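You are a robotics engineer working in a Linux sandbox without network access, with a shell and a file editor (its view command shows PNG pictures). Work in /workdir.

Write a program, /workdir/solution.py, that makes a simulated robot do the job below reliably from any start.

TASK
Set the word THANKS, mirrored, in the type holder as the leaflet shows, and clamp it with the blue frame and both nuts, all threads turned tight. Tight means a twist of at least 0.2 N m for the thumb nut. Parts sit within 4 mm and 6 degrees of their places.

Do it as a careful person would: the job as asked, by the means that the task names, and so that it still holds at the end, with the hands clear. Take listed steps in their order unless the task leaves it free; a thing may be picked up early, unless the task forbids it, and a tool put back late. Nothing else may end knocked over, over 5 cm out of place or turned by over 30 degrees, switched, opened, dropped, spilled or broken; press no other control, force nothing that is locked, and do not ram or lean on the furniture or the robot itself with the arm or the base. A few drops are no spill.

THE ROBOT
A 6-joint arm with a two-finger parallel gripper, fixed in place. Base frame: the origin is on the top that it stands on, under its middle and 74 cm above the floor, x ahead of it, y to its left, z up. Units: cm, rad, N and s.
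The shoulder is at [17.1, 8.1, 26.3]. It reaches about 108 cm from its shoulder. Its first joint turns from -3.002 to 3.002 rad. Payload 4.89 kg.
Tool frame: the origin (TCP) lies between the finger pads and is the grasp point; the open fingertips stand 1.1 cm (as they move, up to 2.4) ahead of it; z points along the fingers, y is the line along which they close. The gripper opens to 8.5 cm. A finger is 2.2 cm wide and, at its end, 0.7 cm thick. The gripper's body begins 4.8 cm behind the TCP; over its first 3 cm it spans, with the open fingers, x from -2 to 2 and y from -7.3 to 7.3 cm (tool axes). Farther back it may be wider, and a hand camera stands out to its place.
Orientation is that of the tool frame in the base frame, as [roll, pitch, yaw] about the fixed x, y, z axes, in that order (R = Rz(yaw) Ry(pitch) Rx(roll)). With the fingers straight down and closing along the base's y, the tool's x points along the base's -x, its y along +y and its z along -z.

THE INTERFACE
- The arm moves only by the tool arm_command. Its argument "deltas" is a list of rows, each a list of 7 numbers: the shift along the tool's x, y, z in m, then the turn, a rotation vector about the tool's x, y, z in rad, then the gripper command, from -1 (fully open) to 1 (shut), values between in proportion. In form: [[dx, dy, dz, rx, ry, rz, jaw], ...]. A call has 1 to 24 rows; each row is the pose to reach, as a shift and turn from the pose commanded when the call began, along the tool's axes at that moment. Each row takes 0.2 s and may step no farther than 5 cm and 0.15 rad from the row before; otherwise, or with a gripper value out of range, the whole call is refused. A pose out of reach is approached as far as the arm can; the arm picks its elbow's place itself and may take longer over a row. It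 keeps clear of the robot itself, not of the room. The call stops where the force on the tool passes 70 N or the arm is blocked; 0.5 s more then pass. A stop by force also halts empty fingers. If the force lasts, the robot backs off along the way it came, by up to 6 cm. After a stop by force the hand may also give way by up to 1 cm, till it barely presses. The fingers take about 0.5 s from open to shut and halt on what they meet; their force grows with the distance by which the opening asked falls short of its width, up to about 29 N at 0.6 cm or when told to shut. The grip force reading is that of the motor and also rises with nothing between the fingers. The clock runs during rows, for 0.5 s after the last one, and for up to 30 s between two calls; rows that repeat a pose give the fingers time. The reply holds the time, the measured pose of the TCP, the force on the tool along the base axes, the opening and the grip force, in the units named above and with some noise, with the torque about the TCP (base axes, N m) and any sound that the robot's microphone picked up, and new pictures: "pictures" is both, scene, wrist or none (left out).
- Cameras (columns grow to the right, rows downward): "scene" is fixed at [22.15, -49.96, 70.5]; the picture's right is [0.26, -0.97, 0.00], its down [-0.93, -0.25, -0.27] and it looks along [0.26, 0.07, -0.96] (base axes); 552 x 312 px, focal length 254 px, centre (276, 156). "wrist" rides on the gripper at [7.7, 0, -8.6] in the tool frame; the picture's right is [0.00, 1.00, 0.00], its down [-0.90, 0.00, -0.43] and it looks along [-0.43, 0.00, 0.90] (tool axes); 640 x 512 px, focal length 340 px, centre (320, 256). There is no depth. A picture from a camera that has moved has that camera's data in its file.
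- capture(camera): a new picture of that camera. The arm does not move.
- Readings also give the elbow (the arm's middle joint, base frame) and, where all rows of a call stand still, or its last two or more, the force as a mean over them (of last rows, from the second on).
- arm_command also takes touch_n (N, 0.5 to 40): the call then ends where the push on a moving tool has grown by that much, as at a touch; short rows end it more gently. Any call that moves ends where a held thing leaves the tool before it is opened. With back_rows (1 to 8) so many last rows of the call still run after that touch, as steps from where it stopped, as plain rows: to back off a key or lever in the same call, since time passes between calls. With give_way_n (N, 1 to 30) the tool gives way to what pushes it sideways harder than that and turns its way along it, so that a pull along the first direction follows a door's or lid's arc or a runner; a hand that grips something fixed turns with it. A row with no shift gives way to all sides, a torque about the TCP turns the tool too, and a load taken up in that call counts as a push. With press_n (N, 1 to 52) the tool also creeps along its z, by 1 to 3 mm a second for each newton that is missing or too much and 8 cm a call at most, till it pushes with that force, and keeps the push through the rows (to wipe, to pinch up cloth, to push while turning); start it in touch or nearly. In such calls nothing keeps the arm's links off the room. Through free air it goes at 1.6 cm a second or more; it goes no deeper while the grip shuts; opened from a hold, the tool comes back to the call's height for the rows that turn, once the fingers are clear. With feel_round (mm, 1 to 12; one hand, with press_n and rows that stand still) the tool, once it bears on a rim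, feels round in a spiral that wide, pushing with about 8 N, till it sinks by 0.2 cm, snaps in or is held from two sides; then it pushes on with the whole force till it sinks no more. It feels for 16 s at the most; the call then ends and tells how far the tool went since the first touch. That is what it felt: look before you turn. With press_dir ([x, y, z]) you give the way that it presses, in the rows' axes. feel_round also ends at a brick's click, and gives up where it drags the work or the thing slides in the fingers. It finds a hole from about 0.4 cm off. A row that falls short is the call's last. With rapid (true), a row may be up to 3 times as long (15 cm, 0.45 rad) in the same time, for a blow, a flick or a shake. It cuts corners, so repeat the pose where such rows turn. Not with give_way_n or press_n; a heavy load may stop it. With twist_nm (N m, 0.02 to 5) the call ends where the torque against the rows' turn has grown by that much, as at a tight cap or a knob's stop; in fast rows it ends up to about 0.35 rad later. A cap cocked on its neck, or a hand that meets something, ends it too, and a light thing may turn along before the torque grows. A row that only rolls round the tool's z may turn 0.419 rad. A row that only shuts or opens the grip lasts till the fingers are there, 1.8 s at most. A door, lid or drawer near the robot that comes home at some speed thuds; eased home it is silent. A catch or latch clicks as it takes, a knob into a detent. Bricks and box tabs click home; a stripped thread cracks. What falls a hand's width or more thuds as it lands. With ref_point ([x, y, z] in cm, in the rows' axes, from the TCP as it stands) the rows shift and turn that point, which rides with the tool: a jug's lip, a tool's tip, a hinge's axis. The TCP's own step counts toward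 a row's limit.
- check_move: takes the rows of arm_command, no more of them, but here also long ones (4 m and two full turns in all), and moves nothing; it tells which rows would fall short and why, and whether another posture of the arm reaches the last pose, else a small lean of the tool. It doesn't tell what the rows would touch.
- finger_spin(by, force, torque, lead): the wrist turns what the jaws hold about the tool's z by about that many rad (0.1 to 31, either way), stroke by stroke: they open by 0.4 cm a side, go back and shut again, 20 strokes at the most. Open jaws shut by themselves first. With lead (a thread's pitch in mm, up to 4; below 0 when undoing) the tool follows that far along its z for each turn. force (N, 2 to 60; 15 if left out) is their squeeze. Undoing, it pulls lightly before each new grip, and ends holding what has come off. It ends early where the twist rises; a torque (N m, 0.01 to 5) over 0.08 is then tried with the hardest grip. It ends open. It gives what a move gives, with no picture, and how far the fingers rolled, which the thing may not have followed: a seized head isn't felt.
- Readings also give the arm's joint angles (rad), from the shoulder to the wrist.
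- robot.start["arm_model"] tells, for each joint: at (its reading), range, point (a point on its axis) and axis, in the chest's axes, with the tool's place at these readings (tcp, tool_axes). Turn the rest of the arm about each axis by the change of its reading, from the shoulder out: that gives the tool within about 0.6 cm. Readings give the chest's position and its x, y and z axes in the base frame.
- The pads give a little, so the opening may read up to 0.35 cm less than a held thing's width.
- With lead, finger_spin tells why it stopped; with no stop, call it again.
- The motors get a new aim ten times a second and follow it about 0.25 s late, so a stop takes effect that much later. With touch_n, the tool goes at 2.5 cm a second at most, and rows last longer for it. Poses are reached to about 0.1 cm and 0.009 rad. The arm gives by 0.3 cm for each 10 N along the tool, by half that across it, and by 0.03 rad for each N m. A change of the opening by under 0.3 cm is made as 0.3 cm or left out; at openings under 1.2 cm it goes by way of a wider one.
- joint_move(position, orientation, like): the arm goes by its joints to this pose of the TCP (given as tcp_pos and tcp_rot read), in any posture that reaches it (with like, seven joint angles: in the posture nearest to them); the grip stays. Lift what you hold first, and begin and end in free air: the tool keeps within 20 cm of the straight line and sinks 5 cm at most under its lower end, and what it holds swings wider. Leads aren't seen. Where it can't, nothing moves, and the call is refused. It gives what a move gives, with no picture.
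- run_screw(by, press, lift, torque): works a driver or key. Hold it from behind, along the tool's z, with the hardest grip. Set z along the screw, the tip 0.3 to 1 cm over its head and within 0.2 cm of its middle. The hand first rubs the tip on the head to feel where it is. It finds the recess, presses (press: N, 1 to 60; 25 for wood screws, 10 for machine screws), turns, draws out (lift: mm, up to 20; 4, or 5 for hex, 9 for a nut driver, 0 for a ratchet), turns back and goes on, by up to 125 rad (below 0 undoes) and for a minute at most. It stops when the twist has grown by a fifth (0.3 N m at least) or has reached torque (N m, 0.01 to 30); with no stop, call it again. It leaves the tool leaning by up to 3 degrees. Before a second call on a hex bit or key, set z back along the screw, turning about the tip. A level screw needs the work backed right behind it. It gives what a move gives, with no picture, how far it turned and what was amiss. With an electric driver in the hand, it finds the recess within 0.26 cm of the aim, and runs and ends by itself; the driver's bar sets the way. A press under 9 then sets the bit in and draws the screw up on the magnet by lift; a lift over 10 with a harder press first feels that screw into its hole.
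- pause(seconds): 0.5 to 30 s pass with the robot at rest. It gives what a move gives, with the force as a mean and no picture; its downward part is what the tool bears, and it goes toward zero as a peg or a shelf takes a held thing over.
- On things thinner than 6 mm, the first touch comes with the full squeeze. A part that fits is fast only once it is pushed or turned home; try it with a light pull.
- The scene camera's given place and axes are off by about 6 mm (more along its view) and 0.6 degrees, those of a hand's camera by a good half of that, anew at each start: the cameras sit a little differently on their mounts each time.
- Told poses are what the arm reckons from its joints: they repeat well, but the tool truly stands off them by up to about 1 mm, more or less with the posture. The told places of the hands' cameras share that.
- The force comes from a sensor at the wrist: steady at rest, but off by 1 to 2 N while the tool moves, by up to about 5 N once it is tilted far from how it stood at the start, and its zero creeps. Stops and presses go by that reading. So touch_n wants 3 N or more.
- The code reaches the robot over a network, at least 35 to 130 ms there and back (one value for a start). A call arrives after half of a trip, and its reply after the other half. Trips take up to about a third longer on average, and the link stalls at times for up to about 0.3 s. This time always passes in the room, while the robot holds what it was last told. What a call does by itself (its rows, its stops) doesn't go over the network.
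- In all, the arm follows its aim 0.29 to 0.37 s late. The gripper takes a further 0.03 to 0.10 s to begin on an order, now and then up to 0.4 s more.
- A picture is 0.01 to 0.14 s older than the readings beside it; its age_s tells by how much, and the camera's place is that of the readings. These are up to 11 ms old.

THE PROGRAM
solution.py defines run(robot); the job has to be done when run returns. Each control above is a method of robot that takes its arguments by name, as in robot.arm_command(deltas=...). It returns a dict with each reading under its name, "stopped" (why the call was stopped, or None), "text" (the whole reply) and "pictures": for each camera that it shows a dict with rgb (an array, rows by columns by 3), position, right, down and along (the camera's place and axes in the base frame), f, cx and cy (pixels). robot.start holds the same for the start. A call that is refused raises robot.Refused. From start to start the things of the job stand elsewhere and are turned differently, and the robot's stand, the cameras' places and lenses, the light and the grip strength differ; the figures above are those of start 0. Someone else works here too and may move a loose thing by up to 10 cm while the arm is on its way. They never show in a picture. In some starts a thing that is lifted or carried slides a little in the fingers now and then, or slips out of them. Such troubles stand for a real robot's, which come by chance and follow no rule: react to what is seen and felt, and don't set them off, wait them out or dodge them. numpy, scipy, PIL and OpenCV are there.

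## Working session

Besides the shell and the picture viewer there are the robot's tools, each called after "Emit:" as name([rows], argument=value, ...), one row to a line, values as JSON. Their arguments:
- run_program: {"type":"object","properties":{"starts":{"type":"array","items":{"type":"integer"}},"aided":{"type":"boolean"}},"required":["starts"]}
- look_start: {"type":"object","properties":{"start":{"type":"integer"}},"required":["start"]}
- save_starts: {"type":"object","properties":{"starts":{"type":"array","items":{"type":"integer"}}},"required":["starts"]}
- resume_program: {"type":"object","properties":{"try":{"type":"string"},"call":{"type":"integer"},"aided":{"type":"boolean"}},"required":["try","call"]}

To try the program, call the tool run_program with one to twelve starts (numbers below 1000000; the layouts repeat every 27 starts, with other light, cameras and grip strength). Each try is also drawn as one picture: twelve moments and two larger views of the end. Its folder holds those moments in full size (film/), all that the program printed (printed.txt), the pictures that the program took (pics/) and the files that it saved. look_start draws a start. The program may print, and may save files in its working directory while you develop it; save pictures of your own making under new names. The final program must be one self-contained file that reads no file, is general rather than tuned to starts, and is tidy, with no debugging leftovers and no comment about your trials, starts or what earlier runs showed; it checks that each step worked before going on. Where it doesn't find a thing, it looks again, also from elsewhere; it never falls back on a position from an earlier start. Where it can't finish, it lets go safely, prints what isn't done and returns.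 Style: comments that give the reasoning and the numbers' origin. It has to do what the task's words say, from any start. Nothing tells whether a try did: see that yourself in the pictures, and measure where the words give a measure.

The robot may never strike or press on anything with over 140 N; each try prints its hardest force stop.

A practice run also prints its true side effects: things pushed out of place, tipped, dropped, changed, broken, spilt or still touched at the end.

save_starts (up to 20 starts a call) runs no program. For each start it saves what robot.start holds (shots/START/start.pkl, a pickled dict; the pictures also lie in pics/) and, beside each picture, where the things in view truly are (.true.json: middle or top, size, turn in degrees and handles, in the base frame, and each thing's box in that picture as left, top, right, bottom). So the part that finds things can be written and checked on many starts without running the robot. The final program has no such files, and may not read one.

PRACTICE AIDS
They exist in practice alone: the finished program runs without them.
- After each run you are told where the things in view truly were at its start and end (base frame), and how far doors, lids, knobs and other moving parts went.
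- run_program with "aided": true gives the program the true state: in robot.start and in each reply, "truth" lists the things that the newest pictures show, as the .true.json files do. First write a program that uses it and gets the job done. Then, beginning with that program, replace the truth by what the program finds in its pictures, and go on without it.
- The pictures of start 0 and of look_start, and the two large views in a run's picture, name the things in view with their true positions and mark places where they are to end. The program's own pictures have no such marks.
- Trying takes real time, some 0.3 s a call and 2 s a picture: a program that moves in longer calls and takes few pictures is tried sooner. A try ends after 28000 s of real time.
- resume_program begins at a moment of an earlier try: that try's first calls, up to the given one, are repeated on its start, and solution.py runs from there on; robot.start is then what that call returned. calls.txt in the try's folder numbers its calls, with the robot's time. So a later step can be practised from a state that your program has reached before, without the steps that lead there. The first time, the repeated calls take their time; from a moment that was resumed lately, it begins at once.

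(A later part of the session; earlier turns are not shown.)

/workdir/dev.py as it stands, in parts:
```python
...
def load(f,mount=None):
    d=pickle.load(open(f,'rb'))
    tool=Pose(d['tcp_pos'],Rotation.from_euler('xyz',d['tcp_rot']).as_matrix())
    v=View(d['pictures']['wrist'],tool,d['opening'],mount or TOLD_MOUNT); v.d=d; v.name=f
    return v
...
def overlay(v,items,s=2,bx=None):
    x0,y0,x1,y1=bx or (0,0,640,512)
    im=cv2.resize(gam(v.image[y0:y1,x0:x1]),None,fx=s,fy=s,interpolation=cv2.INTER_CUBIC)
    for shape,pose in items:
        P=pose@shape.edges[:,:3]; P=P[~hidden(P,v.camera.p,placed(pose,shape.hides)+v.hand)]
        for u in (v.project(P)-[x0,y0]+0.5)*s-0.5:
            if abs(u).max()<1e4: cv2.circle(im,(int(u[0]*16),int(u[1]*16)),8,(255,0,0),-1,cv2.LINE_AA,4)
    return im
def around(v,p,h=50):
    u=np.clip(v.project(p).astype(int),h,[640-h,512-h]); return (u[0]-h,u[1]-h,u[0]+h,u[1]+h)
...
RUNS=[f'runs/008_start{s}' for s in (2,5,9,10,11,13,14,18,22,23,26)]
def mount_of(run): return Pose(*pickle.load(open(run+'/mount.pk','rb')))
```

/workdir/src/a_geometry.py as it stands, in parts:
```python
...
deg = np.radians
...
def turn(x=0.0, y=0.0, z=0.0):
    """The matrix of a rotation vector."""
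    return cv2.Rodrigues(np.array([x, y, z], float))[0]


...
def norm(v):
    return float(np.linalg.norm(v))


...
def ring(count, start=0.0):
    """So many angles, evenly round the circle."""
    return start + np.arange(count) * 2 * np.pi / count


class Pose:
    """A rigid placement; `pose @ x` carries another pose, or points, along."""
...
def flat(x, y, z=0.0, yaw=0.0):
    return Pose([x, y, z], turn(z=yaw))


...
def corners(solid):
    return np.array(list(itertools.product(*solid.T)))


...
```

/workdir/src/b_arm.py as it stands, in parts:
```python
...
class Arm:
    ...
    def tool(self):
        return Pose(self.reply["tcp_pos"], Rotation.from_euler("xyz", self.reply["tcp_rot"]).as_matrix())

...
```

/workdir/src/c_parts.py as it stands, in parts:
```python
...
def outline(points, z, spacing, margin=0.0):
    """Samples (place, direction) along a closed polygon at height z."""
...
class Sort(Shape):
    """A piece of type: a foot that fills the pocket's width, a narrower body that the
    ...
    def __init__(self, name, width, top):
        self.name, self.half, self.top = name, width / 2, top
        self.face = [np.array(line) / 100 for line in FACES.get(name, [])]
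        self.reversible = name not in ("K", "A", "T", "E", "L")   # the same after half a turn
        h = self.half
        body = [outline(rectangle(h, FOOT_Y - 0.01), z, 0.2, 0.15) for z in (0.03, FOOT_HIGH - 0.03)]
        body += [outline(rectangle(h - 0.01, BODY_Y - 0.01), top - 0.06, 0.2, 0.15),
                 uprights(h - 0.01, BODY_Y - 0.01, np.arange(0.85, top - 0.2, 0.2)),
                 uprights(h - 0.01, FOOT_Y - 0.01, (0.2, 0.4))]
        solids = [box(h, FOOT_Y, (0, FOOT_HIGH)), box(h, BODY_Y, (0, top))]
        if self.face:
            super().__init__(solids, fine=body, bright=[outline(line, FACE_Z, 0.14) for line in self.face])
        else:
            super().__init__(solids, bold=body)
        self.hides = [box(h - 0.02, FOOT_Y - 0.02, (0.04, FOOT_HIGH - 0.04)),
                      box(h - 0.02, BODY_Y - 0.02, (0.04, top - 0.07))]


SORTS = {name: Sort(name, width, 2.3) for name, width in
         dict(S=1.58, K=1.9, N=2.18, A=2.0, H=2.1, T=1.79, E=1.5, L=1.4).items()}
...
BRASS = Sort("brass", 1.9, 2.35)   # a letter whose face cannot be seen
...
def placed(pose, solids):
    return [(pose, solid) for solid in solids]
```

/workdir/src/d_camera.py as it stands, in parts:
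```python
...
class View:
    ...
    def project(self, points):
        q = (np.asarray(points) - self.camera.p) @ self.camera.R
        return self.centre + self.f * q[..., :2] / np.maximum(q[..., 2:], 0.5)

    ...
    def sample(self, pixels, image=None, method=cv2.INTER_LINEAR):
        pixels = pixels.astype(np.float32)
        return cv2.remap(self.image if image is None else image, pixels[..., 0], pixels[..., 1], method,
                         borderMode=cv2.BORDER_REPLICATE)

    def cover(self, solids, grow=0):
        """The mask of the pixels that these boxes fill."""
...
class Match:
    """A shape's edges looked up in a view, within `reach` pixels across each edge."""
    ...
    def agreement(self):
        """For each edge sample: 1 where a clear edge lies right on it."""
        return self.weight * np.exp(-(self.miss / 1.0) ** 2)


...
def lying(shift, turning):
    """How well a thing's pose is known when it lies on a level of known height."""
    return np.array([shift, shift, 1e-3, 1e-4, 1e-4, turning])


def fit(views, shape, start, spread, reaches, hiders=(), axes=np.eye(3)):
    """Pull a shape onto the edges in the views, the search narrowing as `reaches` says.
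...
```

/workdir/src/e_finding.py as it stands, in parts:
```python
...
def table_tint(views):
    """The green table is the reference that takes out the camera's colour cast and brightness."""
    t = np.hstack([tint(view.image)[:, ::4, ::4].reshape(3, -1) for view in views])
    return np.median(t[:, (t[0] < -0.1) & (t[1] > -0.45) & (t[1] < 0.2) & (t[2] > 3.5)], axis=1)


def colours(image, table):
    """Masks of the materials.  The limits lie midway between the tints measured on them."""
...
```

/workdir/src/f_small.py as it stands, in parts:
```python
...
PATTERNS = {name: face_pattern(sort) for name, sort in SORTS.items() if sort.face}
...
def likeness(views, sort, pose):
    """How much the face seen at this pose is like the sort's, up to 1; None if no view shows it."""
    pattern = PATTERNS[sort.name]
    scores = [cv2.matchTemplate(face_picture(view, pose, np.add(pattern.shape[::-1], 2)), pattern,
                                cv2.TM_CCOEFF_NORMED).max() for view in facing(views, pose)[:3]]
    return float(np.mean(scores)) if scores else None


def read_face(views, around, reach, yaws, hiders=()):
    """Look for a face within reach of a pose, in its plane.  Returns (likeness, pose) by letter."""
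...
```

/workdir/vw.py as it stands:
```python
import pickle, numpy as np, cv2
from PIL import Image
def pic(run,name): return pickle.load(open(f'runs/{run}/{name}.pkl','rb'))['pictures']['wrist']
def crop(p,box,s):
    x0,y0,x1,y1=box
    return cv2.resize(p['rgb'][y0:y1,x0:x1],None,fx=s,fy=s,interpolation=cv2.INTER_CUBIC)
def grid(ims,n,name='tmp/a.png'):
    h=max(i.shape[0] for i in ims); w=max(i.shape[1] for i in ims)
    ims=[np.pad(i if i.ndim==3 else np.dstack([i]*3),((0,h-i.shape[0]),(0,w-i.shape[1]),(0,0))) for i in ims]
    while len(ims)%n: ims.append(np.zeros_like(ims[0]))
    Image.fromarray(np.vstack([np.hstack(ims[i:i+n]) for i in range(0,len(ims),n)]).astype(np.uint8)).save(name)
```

```bash
cd /workdir && cat >> src/f_small.py <<'E'


def part_mask(view, colour):
    """1 where a view shows a small part of this colour, -1 on table and board, else 0."""
    c = view.colours
    ground = c["green"] | c["wood"]
    part = c[colour] & ~ground
    if colour == "brass":   # a letter's top is not brass coloured, but brass surrounds it
        part = cv2.morphologyEx(part.astype(np.uint8), cv2.MORPH_CLOSE, np.ones((7, 7), np.uint8)) > 0
        part |= (cv2.dilate(part.astype(np.uint8), np.ones((15, 15), np.uint8)) > 0) & ~ground & ~c["grey"]
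    return np.where(view.blocked, 0, np.where(part, 1, -1.0 * ground)).astype(np.float32)


# Ways in which a piece may lie, 20 to 30 degrees apart; half a turn about its own z changes nothing.
# On its side it is tilted by 90 degrees, on the edge of its foot by 103.
LEANS = [turn(*(deg(tilt) * np.array([np.cos(a), np.sin(a), 0])))
         for tilt, count in ((0, 1), (22, 4), (45, 4), (68, 6), (90, 6), (103, 4), (125, 4), (158, 4), (180, 1))
         for a in ring(2 * count)[:count]]


def outline_guesses(views, sort, point, colour, count=8):
    """The poses near a point whose outlines best cover the part in all views."""
    cell, middle = 0.1, np.array([0, 0, 1.1])
    steps = np.arange(-42, 43) * cell
    windows = []
    for view in views:
        away = (view.camera.p - point) / norm(view.camera.p - point)
        u = np.cross(view.camera.R[:, 1], away)
        axes = np.array([u / norm(u), np.cross(away, u) / norm(u), away])
        grid = point + np.dstack(np.meshgrid(steps, steps)) @ axes[:2]
        windows.append((view.camera.p, axes, view.sample(view.project(grid), part_mask(view, colour))))
    guesses = []
    for R in (turn(z=yaw) @ lean for lean in LEANS for yaw in ring(30)):
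        score, normal, right = 0.0, np.zeros((3, 3)), np.zeros(3)
        for eye, axes, mask in windows:
            shadow = np.zeros((49, 49), np.float32)
            for solid in sort.solids:
                q = (corners(solid) - middle) @ R.T @ axes.T
                q = q[:, :2] / (1 - q[:, 2:] / norm(eye - point)) / cell + 24
                cv2.fillConvexPoly(shadow, cv2.convexHull((q * 8).astype(np.int32)), 1, shift=3)
            _, top, _, at = cv2.minMaxLoc(cv2.matchTemplate(mask, shadow, cv2.TM_CCORR))
            score += top
            # The piece's middle is the point nearest to the rays through its outlines.
            ray = point + (np.array(at) - 18) * cell @ axes[:2] - eye
            across = np.eye(3) - np.outer(ray, ray) / (ray @ ray)
            normal, right = normal + across, right + across @ eye
        centre = np.linalg.solve(normal + 1e-3 * np.eye(3), right + 1e-3 * point)
        guesses.append((score, Pose(centre - R @ middle, R)))
    chosen = []
    for _, pose in sorted(guesses, key=lambda g: -g[0]):
        if all(np.trace(pose.R.T @ other.R) < 2.8 for other in chosen):   # over 25 degrees apart
            chosen.append(pose)
            if len(chosen) == count:
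                break
    return chosen


def outline_share(views, sort, pose, colour):
    """How well the outline at this pose and the part's colour cover each other, up to 1."""
    shares = []
    for view in views:
        mask, solids = part_mask(view, colour), placed(pose, sort.solids)
        inner, outer = view.cover(solids), view.cover(solids, 5)
        rim = outer & ~inner
        if inner.any() and rim.any():
            shares.append(1 - (mask[inner] < 0).mean() - (mask[rim] > 0).mean())
    return float(np.mean(shares)) if shares else 0.0
E
cat >> dev.py <<'E'
def closeups(run):
    m=mount_of(run); tt=table_tint([load(f) for f in sorted(glob.glob(run+'/v*_s?.pkl'))]); out={}
    for f in sorted(glob.glob(run+'/v*_p*.pkl')):
        tag=f.split('_p')[-1][:-5]; v=load(f,m); v.colours=colours(v.image,tt); out.setdefault(tag,[]).append(v)
    for tag,V in out.items():
        t=[t for t in V[-1].d['truth'] if t['name'].split()[-1]==tag]
        if t: yield tag,V,min(t,key=lambda t:norm(np.array(t['centre'])-V[-1].tool.p))
E
cat > tmp/v12.py <<'E'
exec(open('/workdir/dev.py').read())
BR=Sort('brass',1.9,2.35)
ims=[]; rng=np.random.default_rng(0)
for run in RUNS:
    for tag,V,t in closeups(run):
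        if tag=='nut' or (t['tilt']==0 and tag!='spacer'): continue
        sh,col=(SORTS['spacer'],'dark') if tag=='spacer' else (BR,'brass')
        c=np.array(t['centre']); t0=time.time()
        G=outline_guesses(V,sh,c+rng.uniform(-.8,.8,3),col); t1=time.time()
        res=[]
        for i,g in enumerate(G):
            p,q=fit(V,sh,g,[.3,.3,.3,.2,.2,.2],(7,5,4,3,2)); res.append((q+outline_share(V,sh,p,col),q,i,p))
        res.sort(key=lambda r:-r[0]); s,q,i,p=res[0]
        print(run[-2:],tag,t['tilt'],t['yaw'],'|',' '.join(f"{r[0]:.2f}/{r[1]:.2f}#{r[2]} t{np.degrees(r[3].tilt):.0f}" for r in res[:4]),'| yaw',round(np.degrees(p.yaw)),np.round(p@[0,0,1.15]-c,1),round(t1-t0,1),round(time.time()-t1,1))
        for v in V:
            b=around(v,c,45); ims.append(overlay(v,[(sh,p)],2,b))
        m=part_mask(V[0],col); b=around(V[0],c,45); ims.append(cv2.resize(((m[b[1]:b[3],b[0]:b[2]]+1)*127).astype(np.uint8),None,fx=2,fy=2))
grid(ims,9)
E
python tmp/v12.py
```

```text
t2 spacer 0 152.0 | 1.63/0.72#0 t1 1.63/0.72#1 t1 1.48/0.59#4 t148 1.47/0.60#2 t90 | yaw 153 [-0.2 -0.   0. ] 1.2 0.2
t5 k 90 -76.0 | 1.23/0.52#7 t73 1.05/0.40#4 t69 1.05/0.45#0 t164 1.03/0.43#3 t66 | yaw -89 [-0.2  0.3  0.2] 1.2 0.2
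t5 spacer 0 -36.0 | 1.54/0.65#0 t2 1.54/0.65#1 t2 1.39/0.58#2 t83 1.37/0.53#7 t32 | yaw 145 [ 0.  -0.1  0.1] 1.2 0.2
t9 s 20 -18.0 | 1.20/0.56#0 t25 1.17/0.53#6 t11 1.07/0.48#3 t104 1.02/0.44#7 t17 | yaw -12 [ 0.1  0.  -0.3] 1.2 0.2
t9 spacer 0 -68.0 | 1.46/0.58#4 t3 1.46/0.58#5 t3 1.34/0.51#2 t33 1.34/0.54#1 t80 | yaw 110 [-0.1  0.  -0.1] 1.2 0.2
10 spacer 90 -134.0 | 1.68/0.84#1 t92 1.68/0.84#2 t92 1.27/0.46#0 t51 1.26/0.47#3 t72 | yaw -164 [ 0.   0.1 -0.1] 1.2 0.1
11 s 25 176.0 | 1.28/0.59#0 t27 1.21/0.56#5 t156 1.13/0.46#2 t10 1.11/0.46#1 t119 | yaw 0 [-0.  -0.  -0.3] 1.2 0.2
11 spacer 0 -117.0 | 1.57/0.68#7 t1 1.56/0.67#0 t1 1.56/0.67#1 t1 1.26/0.48#3 t86 | yaw 64 [-0.1  0.   0. ] 1.3 0.1
13 a 90 -75.0 | 1.36/0.67#0 t90 1.30/0.61#4 t89 0.89/0.35#3 t170 0.87/0.25#7 t41 | yaw 145 [ 0.  -0.2 -0.1] 1.1 0.2
13 spacer 0 -90.0 | 1.48/0.60#0 t0 1.48/0.60#1 t0 1.27/0.43#6 t16 1.23/0.45#2 t74 | yaw 91 [-0.  -0.1 -0. ] 1.2 0.2
14 k 20 158.0 | 1.21/0.57#0 t23 1.14/0.52#5 t56 1.14/0.48#1 t121 1.11/0.44#7 t127 | yaw -21 [-0.1  0.  -0.1] 1.1 0.2
14 spacer 0 167.0 | 1.74/0.82#0 t2 1.74/0.82#1 t2 1.48/0.61#7 t22 1.48/0.67#2 t80 | yaw 168 [-0.1  0.1 -0. ] 1.1 0.1
18 n 22 6.0 | 1.16/0.59#3 t111 0.98/0.44#1 t44 0.97/0.38#7 t121 0.96/0.38#2 t116 | yaw -172 [ 0.  -0.1 -0.4] 1.1 0.2
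18 spacer 0 -121.0 | 1.55/0.63#0 t1 1.55/0.63#1 t1 1.18/0.38#2 t105 1.15/0.39#6 t159 | yaw 59 [-0.  -0.1 -0. ] 1.2 0.1
22 a 19 157.0 | 1.02/0.39#5 t126 1.02/0.38#6 t49 1.01/0.38#7 t92 1.00/0.42#4 t86 | yaw 156 [ 0.  -0.1 -0.2] 1.2 0.2
22 spacer 0 -66.0 | 1.56/0.69#3 t1 1.56/0.69#4 t1 1.44/0.60#5 t29 1.39/0.54#7 t151 | yaw 114 [-0. -0.  0.] 1.2 0.1
23 spacer 0 -168.0 | 1.61/0.66#0 t5 1.55/0.61#2 t1 1.51/0.60#5 t88 1.51/0.60#3 t59 | yaw 10 [-0.  -0.1 -0.1] 1.3 0.2
26 spacer 0 169.0 | 1.62/0.74#0 t1 1.62/0.74#1 t1 1.31/0.49#5 t154 1.29/0.53#3 t107 | yaw 169 [ 0. -0.  0.] 1.2 0.1
```

View /workdir/tmp/a.png

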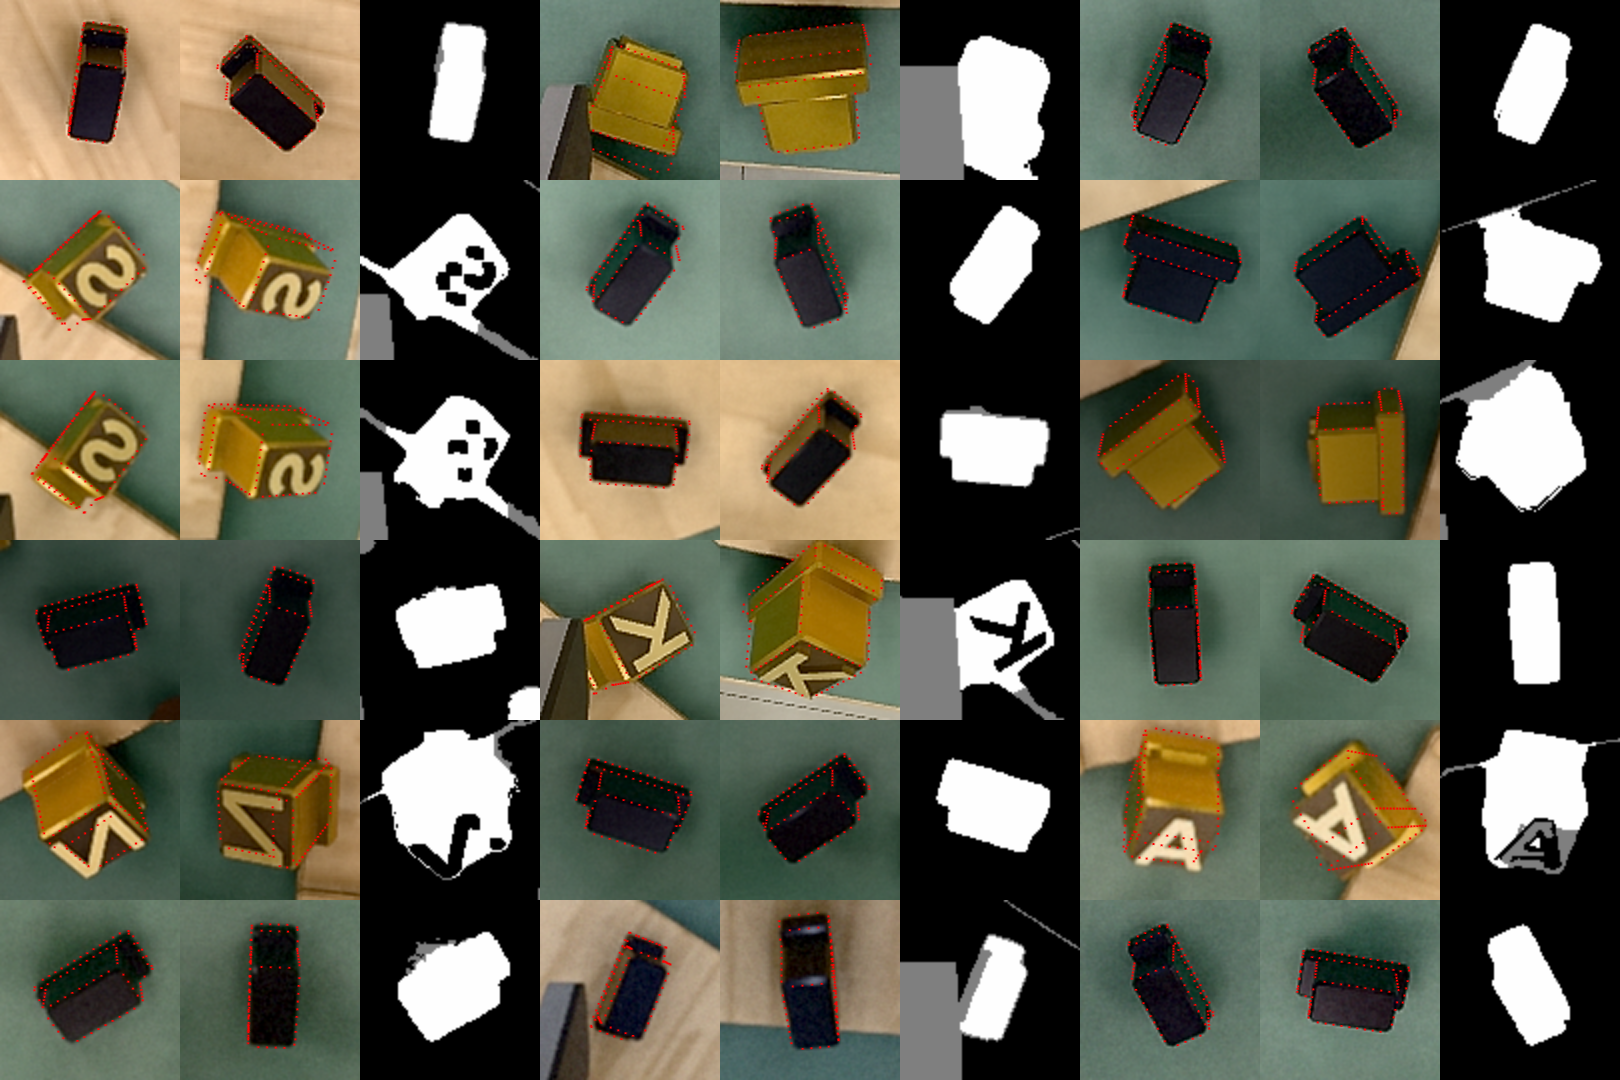

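```bash
cd /workdir && python - <<'E'
s=open('/workdir/src/f_small.py').read()
old=s[s.index('def part_mask'):s.index('# Ways in which')]
new='''def part_mask(view, colour):
    """1 where a view shows a small part of this colour, -1 on table and board, else 0."""
    rest = ~(view.colours["green"] | view.colours["wood"])
    part = view.colours[colour] & rest
    if colour == "brass":   # a face has the colour of wood; its dark ground closes it in
        rest = cv2.morphologyEx(rest.astype(np.uint8), cv2.MORPH_CLOSE, np.ones((9, 9), np.uint8)) > 0
        rest &= ~view.colours["green"]
    return np.where(view.blocked, 0, part - 1.0 * ~rest).astype(np.float32)


'''
s=s.replace(old,new)
s+='''

class Piece:
    """A small part as it was last seen; `merit` is how well its shape met the pictures."""

    def __init__(self, shape, pose, merit=0.0):
        self.shape, self.pose, self.merit = shape, pose, merit
        self.name = shape.name

    @property
    def centre(self):
        return self.pose @ [0, 0, self.shape.top / 2]

    @property
    def solids(self):
        return placed(self.pose, self.shape.solids)


FREELY = np.array([0.3, 0.3, 0.3, 0.2, 0.2, 0.2])   # how far a guess may be off, any way


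def fitted(views, shape, guess, spread, hiders=()):
    """Fit a small part and judge it: by its edges, and by its face or else its outline."""
    pose, _ = fit(views, shape, guess, spread, (6, 4, 3, 2, 2), hiders)
    met = np.concatenate([Match(view, shape, pose, 2, hiders).agreement() for view in views])
    if len(met) < 20:
        return Piece(shape, pose)
    if shape.name in PATTERNS:
        other = likeness(views, shape, pose) or 0.0
    else:
        other = outline_share(views, shape, pose, shape.colour)
    return Piece(shape, pose, (float(met.mean()) + other) / 2)


def best_of(pieces):
    return max(pieces, key=lambda piece: piece.merit, default=None)


def likely_letters(reading):
    """The two letters that a face is most like, if it is like any."""
    ranked = sorted(reading.items(), key=lambda item: -item[1][0])[:2]
    return [(SORTS[name], pose) for name, (score, pose) in ranked if score > 0.5]


def examine_letter(views, point, levels, hiders):
    """The letter near a point, from close views.  Most stand upright on a known level."""
    found = [fitted(views, sort, guess, lying(0.3, 0.1), hiders) for level in levels
             for sort, guess in likely_letters(read_face(views, flat(*point[:2], level), 1.8, ring(60), hiders))]
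    if found and best_of(found).merit > SURE:
        return best_of(found)
    blank = [fitted(views, BRASS, guess, FREELY, hiders) for guess in outline_guesses(views, BRASS, point, "brass")]
    yaws = np.add.outer([0, np.pi], deg([-18, -12, -6, 0, 6, 12, 18])).ravel()
    for piece in blank:
        for sort, guess in likely_letters(read_face(views, piece.pose, 0.6, yaws, hiders)):
            found.append(fitted(views, sort, fit(views, sort, guess, FREELY, (6, 4, 3, 3), hiders)[0], FREELY, hiders))
    return best_of(found) if found and best_of(found).merit > SURE else best_of(blank)


SURE = 0.75
'''
open('/workdir/src/f_small.py','w').write(s)
s=open('/workdir/src/c_parts.py').read()
s=s.replace('''        self.name, self.half, self.top = name, width / 2, top
''','''        self.name, self.half, self.top = name, width / 2, top
        self.colour = "dark" if name == "spacer" else "brass"
''')
open('/workdir/src/c_parts.py','w').write(s)
E
cat > tmp/v12.py <<'E'
exec(open('/workdir/dev.py').read())
ims=[]; rng=np.random.default_rng(0)
for run in RUNS:
    for tag,V,t in closeups(run):
        if tag in('nut','spacer'): continue
        c=np.array(t['centre']); t0=time.time()
        p=examine_letter(V,c+rng.uniform(-.9,.9,3),(0,0.8),[])
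        print(run[-2:],tag,t['tilt'],'|',p.name,round(p.merit,2),'t',round(np.degrees(p.pose.tilt)),'dyaw',round(np.degrees(p.pose.yaw)-t['yaw']),np.round(p.pose@[0,0,1.25]-c,1),round(time.time()-t0,1),end='\n' if t['tilt'] else ' ;; ')
        if t['tilt']:
            for v in V:
                b=around(v,c,45); ims.append(overlay(v,[(p.shape,p.pose)],3,b))
            m=part_mask(V[0],'brass'); b=around(V[0],c,45); ims.append(cv2.resize(((m[b[1]:b[3],b[0]:b[2]]+1)*127).astype(np.uint8),None,fx=3,fy=3))
    print()
grid(ims,6)
E
python tmp/v12.py
```

```text
t2 h 0 | H 0.77 t 0 dyaw 180 [-0.2 -0.  -0.1] 0.3 ;; t2 t 0 | T 0.83 t 0 dyaw -1 [-0.1  0.  -0.1] 0.3 ;; t2 s 0 | S 0.8 t 0 dyaw -1 [-0.1 -0.  -0.1] 0.3 ;; 
t5 k 90 | brass 0.82 t 88 dyaw -18 [-0.1 -0.1 -0.1] 1.5
t5 s 0 | S 0.78 t 0 dyaw 181 [-0.1 -0.1 -0. ] 0.3 ;; t5 n 0 | N 0.79 t 0 dyaw -1 [-0.1 -0.  -0.1] 0.3 ;; 
t9 s 20 | S 0.79 t 19 dyaw 178 [ 0.   0.  -0.1] 1.8
t9 t 0 | T 0.77 t 1 dyaw 0 [ 0.   0.  -0.1] 1.8 ;; t9 h 0 | H 0.83 t 0 dyaw 0 [-0.  -0.  -0.1] 0.3 ;; 
10 t 0 | T 0.85 t 0 dyaw 0 [-0.1  0.  -0.1] 0.3 ;; 10 h 0 | H 0.83 t 0 dyaw 1 [-0.1  0.1 -0.1] 0.3 ;; 10 s 0 | S 0.86 t 0 dyaw 0 [ 0.   0.1 -0.1] 0.3 ;; 
11 s 25 | S 0.78 t 25 dyaw 0 [-0. -0. -0.] 1.8
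11 t 0 | T 0.81 t 0 dyaw -1 [-0.1  0.  -0. ] 0.3 ;; 11 h 0 | H 0.84 t 0 dyaw 1 [-0.1  0.  -0.1] 0.3 ;; 
13 a 90 | brass 0.82 t 89 dyaw 207 [-0.  -0.1 -0.1] 1.7
13 h 0 | H 0.77 t 0 dyaw -1 [-0.  -0.1 -0.1] 0.3 ;; 13 t 0 | T 0.86 t 0 dyaw -1 [ 0.1 -0.1 -0. ] 0.3 ;; 
14 k 20 | brass 0.74 t 23 dyaw -180 [-0.1 -0.   0. ] 1.7
14 n 0 | N 0.77 t 0 dyaw -180 [-0.  -0.  -0.1] 1.7 ;; 14 t 0 | T 0.84 t 0 dyaw 0 [ 0.   0.  -0.1] 0.3 ;; 
18 n 22 | N 0.87 t 21 dyaw -180 [ 0.  0. -0.] 1.8
18 k 0 | K 0.8 t 0 dyaw 0 [-0.   0.  -0.1] 0.3 ;; 18 t 0 | T 0.82 t 0 dyaw -1 [ 0.  -0.  -0.1] 0.3 ;; 
22 a 19 | A 0.83 t 19 dyaw 0 [-0.  -0.1 -0. ] 1.8
22 s 0 | S 0.77 t 0 dyaw -2 [-0.1 -0.  -0.1] 0.3 ;; 22 t 0 | T 0.83 t 0 dyaw 0 [ 0.  -0.1 -0.1] 0.3 ;; 
23 t 0 | T 0.78 t 0 dyaw 1 [-0.   0.  -0.1] 0.3 ;; 23 h 0 | H 0.75 t 0 dyaw -1 [-0.1  0.  -0.1] 0.3 ;; 23 s 0 | S 0.82 t 0 dyaw 0 [-0.  -0.  -0.1] 0.3 ;; 
26 t 0 | T 0.79 t 0 dyaw 0 [-0.   0.  -0.1] 0.3 ;; 26 h 0 | H 0.83 t 0 dyaw 0 [-0.   0.  -0.1] 0.3 ;; 26 s 0 | S 0.83 t 0 dyaw 0 [ 0.1  0.  -0.1] 0.3 ;; 
```

View /workdir/tmp/a.png

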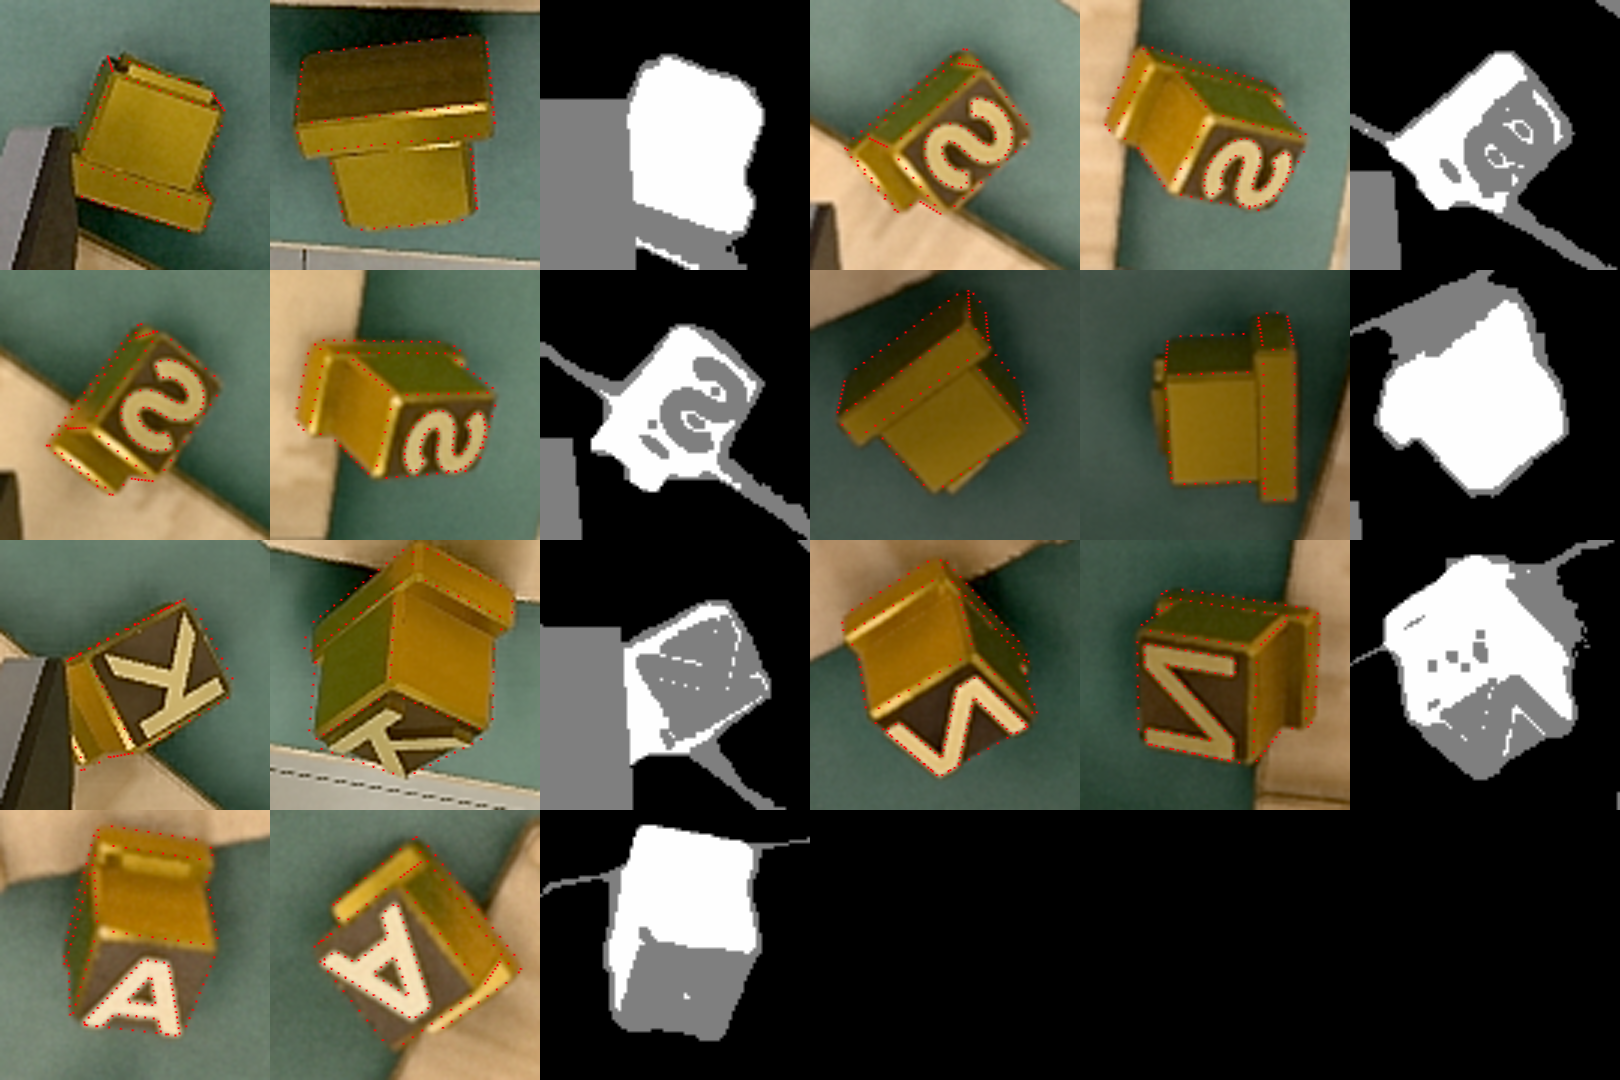

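```bash
cd /workdir && wc -l src/*.py && cat src/a_geometry.py src/b_arm.py
```

```text
  110 src/a_geometry.py
  165 src/b_arm.py
  135 src/c_parts.py
  174 src/d_camera.py
  122 src/e_finding.py
  179 src/f_small.py
  885 total
"""Set THANKS, mirrored, in the type holder and clamp it with the frame and both nuts.

The leaflet's order: S and K, N and A, H and T, the spacer, the frame, the nuts.
Seen with the handle pointing away, S stands at the left end of the pocket, the
spacer at the right end, and the letters' heads point to the handle.

All things are found with the hand camera.  The fits leave about 0.5 mm of play,
so each part is lined up in a picture that shows it in the fingers together with
the holder.  Lengths are in cm, angles in rad, forces in N.
"""
import itertools

import cv2
import numpy as np
from scipy.ndimage import gaussian_filter1d
from scipy.spatial.transform import Rotation

UP = np.array([0.0, 0.0, 1.0])
deg = np.radians


class Trouble(Exception):
    """A step could not be done."""


# ---------------------------------------------------------------- geometry

def turn(x=0.0, y=0.0, z=0.0):
    """The matrix of a rotation vector."""
    return cv2.Rodrigues(np.array([x, y, z], float))[0]


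def turn_of(R):
    return Rotation.from_matrix(R).as_rotvec()


def norm(v):
    return float(np.linalg.norm(v))


def heading(v):
    return float(np.arctan2(v[1], v[0]))


def ring(count, start=0.0):
    """So many angles, evenly round the circle."""
    return start + np.arange(count) * 2 * np.pi / count


class Pose:
    """A rigid placement; `pose @ x` carries another pose, or points, along."""

    def __init__(self, p=(0, 0, 0), R=np.eye(3)):
        self.p, self.R = np.array(p, float), np.array(R, float)

    def __matmul__(self, other):
        if isinstance(other, Pose):
            return Pose(self @ other.p, self.R @ other.R)
        return np.asarray(other, float) @ self.R.T + self.p

    def inv(self):
        return Pose(-self.R.T @ self.p, self.R.T)

    def nudged(self, step):
        """Shifted and turned by six numbers along the pose's own axes."""
        return self @ Pose(step[:3], turn(*step[3:]))

    def step_to(self, other):
        rel = self.inv() @ other
        return np.r_[rel.p, turn_of(rel.R)]

    def shifted(self, shift):
        return Pose(self.p + shift, self.R)

    def at_height(self, z):
        return Pose([self.p[0], self.p[1], z], self.R)

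    @property
    def yaw(self):
        return heading(self.R[:, 0])

    @property
    def tilt(self):
        return float(np.arccos(np.clip(self.R[2, 2], -1, 1)))


def flat(x, y, z=0.0, yaw=0.0):
    return Pose([x, y, z], turn(z=yaw))


def fingers_down(yaw):
    """Tool axes with the fingers straight down and the camera towards yaw."""
    return turn(z=yaw) @ np.diag([1.0, -1.0, -1.0])


def box(x, y, z):
    """A box as its lowest and highest corner; a single number stands for plus and minus."""
    return np.array([(-s, s) if np.isscalar(s) else sorted(s) for s in (x, y, z)], float).T


def corners(solid):
    return np.array(list(itertools.product(*solid.T)))


def distance_to(points, solid):
    """Signed distance of points from a box."""
    d = np.maximum(solid[0] - points, points - solid[1])
    return np.linalg.norm(np.maximum(d, 0), axis=-1) + np.minimum(d.max(-1), 0)


# ---------------------------------------------------------------- the arm

# Link lengths as robot.start["arm_model"] gives them: the first axis at the
# shoulder's height, upper arm, forearm, and the wrist's three offsets.
SHOULDER = np.array([6.0, 0.0, 26.3])
UPPER_ARM, FOREARM, WRIST_SIDE, WRIST_OUT, WRIST_TO_TCP = 42.5, 39.2, 13.4, 10.0, 24.2
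ELBOW_RANGE = (0.22, 2.80)   # a little inside the joint's 0.03 to 2.86
ROLL_LIMIT = 3.02            # the last joint ends at 3.05
PEDESTAL = box((-20, 15.3), (-22, 14.5), (0, 10))   # the robot's stand, measured in pictures
WIDE = 8.5


def fingertip(opening):
    """How far the fingertips stand ahead of the TCP: they swing on a 5.7 cm link,
    from 1.1 cm when open to 2.4 cm when shut."""
    return 2.42 - 5.7 + np.sqrt(5.7 ** 2 - (opening / 2 - 0.63) ** 2)


def arm_axes(base, pitch):
    """Outward and sideways in the arm's plane, and the way of the wrist's middle link."""
    out = np.array([np.cos(base), np.sin(base), 0.0])
    return out, np.array([-out[1], out[0], 0.0]), out * np.cos(pitch) - UP * np.sin(pitch)


class Posture:
    """The elbow-up posture of a tool pose.  `wrist` is the tool's pitch in the arm's
    plane, its lean out of that plane and the last joint's angle."""

    def __init__(self, tool):
        x, z = tool.R[:, 0], tool.R[:, 2]
        self.centre = tool.p - WRIST_TO_TCP * z
        v = self.centre - SHOULDER
        base = heading(v) - np.arcsin(WRIST_SIDE / max(norm(v[:2]), WRIST_SIDE))
        pitch = np.arctan2(-z @ arm_axes(base, 0)[0], -z[2])
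        out, self.side, self.link = arm_axes(base, pitch)
        roll = np.arctan2(np.cross(x, self.link) @ z, -self.link @ x)
        self.wrist = np.array([pitch, -np.arcsin(np.clip(z @ self.side, -1, 1)), roll])
        v = v - WRIST_OUT * self.link
        cos = ((v @ out) ** 2 + v[2] ** 2 - UPPER_ARM ** 2 - FOREARM ** 2) / (2 * UPPER_ARM * FOREARM)
        self.bend = np.arccos(np.clip(cos, -1, 1))
        rise = np.arctan2(v @ out, v[2]) - np.arctan2(
            FOREARM * np.sin(self.bend), UPPER_ARM + FOREARM * np.cos(self.bend))
        self.elbow = SHOULDER + UPPER_ARM * (out * np.sin(rise) + UP * np.cos(rise))
        self.reachable = (ELBOW_RANGE[0] < self.bend < ELBOW_RANGE[1] and abs(roll) < ROLL_LIMIT
                          and abs(self.wrist[1]) < 1.1 and rise > -1.3)


def tool_from_wrist(p, wrist):
    """The inverse of Posture.wrist: the tool's pose at p."""
    pitch, lean, roll = wrist
    v = p - SHOULDER
    base = heading(v) - np.arcsin(np.clip((WRIST_SIDE - WRIST_TO_TCP * np.sin(lean)) / norm(v[:2]), -1, 1))
    _, side, link = arm_axes(base, pitch)
    z = np.cross(side, link) * np.cos(lean) - side * np.sin(lean)
    x = turn(*(z * roll)) @ -link
    return Pose(p, np.column_stack([x, np.cross(z, x), z]))


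def hand_balls(opening):
    """The hand as balls (x, y, z, radius) in the tool frame; sizes from the robot's
    description and from pictures.  The fingers are exact, the rest has some margin."""
    o, tip = opening / 2, fingertip(opening)
    balls = [(x, s * (o + dy), tip - dz, 0.0) for s in (1, -1) for x in (-1.1, 0, 1.1)
             for dy, dz in ((0, 0), (0.7, 0), (0, 0.7), (0.7, 0.7), (0, 1.3), (1.2, 1.3), (1.2, 2.2), (1.2, 3.1))]
    for s in (1, -1):
        balls += [(0, s * (o + 0.8), tip - 5.2, 1.9), (0, s * (4.4 + 0.2 * o), -6.5, 2.3), (0, s * 2, -7, 2.3)]
    balls += [(0, 0, -11.5, 4.2), (0, 0, -15.5, 4.6), (8.3, 0, -10.2, 3.0), (5, 0, -12, 2.5)]
    return np.array(balls)


def clearance(tool, opening, solids):
    """The least gap between the robot and the table, its stand, its own upper arm or
    any of solids (pairs of pose and box); far below zero if the pose is out of reach."""
    posture = Posture(tool)
    if not posture.reachable:
        return -99.0
    hand = hand_balls(opening)
    middle = posture.centre - WRIST_OUT * posture.link
    first = middle - WRIST_SIDE * posture.side
    wrist = [posture.centre + d * tool.R[:, 2] for d in (4, 0, -3)] + [middle + d * posture.link for d in (5, 0, -2)]
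    forearm = [first + d * posture.side for d in (9, 4.5, -2)]
    forearm += [first + t * (posture.elbow - first) for t in np.arange(0, 0.8, 0.1)]
    points = np.vstack([tool @ hand[:, :3], wrist, forearm])
    radii = np.r_[hand[:, 3], [5.2] * len(wrist), [5.5] * len(forearm)]   # links of 4 cm radius, plus margin
    gap = (points[:, 2] - radii).min()
    for pose, solid in [(Pose(), PEDESTAL)] + list(solids):
        gap = min(gap, (distance_to(pose.inv() @ points, solid) - radii).min())
    # The upper arm swings in the same plane as the hand.
    upper = SHOULDER + WRIST_SIDE * posture.side + np.outer(np.linspace(0, 0.6, 5), posture.elbow - SHOULDER)
    near = slice(0, len(hand) + len(wrist))
    apart = np.linalg.norm(points[near, None] - upper, axis=2).min(1)
    return min(gap, (apart - radii[near]).min() - 6.5)


def sweep(start, end, step, turn_step=0.13):
    """Poses along the straight line from start to end, one for each row.  The wrist's
    angles change evenly, so the last joint never passes through its stop."""
    w0, w1 = Posture(start).wrist, Posture(end).wrist
    count = max(1, int(np.ceil(norm(end.p - start.p) / step)), int(norm(turn_of(start.R.T @ end.R)) / turn_step))
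    while True:
        poses = [tool_from_wrist(start.p + t * (end.p - start.p), w0 + t * (w1 - w0))
                 for t in np.linspace(0, 1, count + 1)]
        worst = max(norm(turn_of(a.R.T @ b.R)) for a, b in zip(poses, poses[1:]))
        if worst <= turn_step or count > 200:
            return poses[1:]
        count = max(count + 1, int(count * worst / turn_step))


class Arm:
    """Moves given as poses in the base frame, each from the last reading."""

    def __init__(self, robot):
        self.robot, self.reply, self.jaw = robot, robot.start, -1.0

    @property
    def tool(self):
        return Pose(self.reply["tcp_pos"], Rotation.from_euler("xyz", self.reply["tcp_rot"]).as_matrix())

    @property
    def opening(self):
        return self.reply["opening"]

    def send(self, poses, **options):
        """One call; tells why it was stopped, if it was."""
        tool = self.tool
        rows = [[*map(float, tool.step_to(pose) * [0.01, 0.01, 0.01, 1, 1, 1]), self.jaw] for pose in poses]
        self.reply = self.robot.arm_command(deltas=rows, **options)
        return self.reply["stopped"]

    def follow(self, poses, **options):
        """Any number of rows.  Each call starts from where the last one really ended."""
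        while poses:
            poses = sweep(self.tool, poses[0], 4.6, 0.135) + poses[1:]
            stopped = self.send(poses[:24], **options)
            if stopped:
                return stopped
            poses = poses[24:]
        return None

    def line(self, target, step=3.0, **options):
        return self.follow(sweep(self.tool, target, step), **options)

    def settle(self, target):
        """A move ends up to 1 mm and 0.009 rad off; take that out by the readings."""
        for _ in range(4):
            miss = self.tool.step_to(target)
            if norm(miss[:3]) < 0.022 and norm(miss[3:]) < 0.002:
                return
            self.follow(sweep(self.tool, target, 1.0) + [target])

    def wait(self, rows=3, **options):
        return self.send([self.tool] * rows, **options)

    def set_opening(self, opening):
        jaw = float(np.clip(1 - 2 * opening / WIDE, -1, 1))
        if jaw != self.jaw:
            self.jaw = jaw
            self.wait()

    def force(self):
        """The force on the tool, as a mean at rest."""
        self.reply = self.robot.pause(seconds=0.5)
        return np.array(self.reply["force"], float)
```

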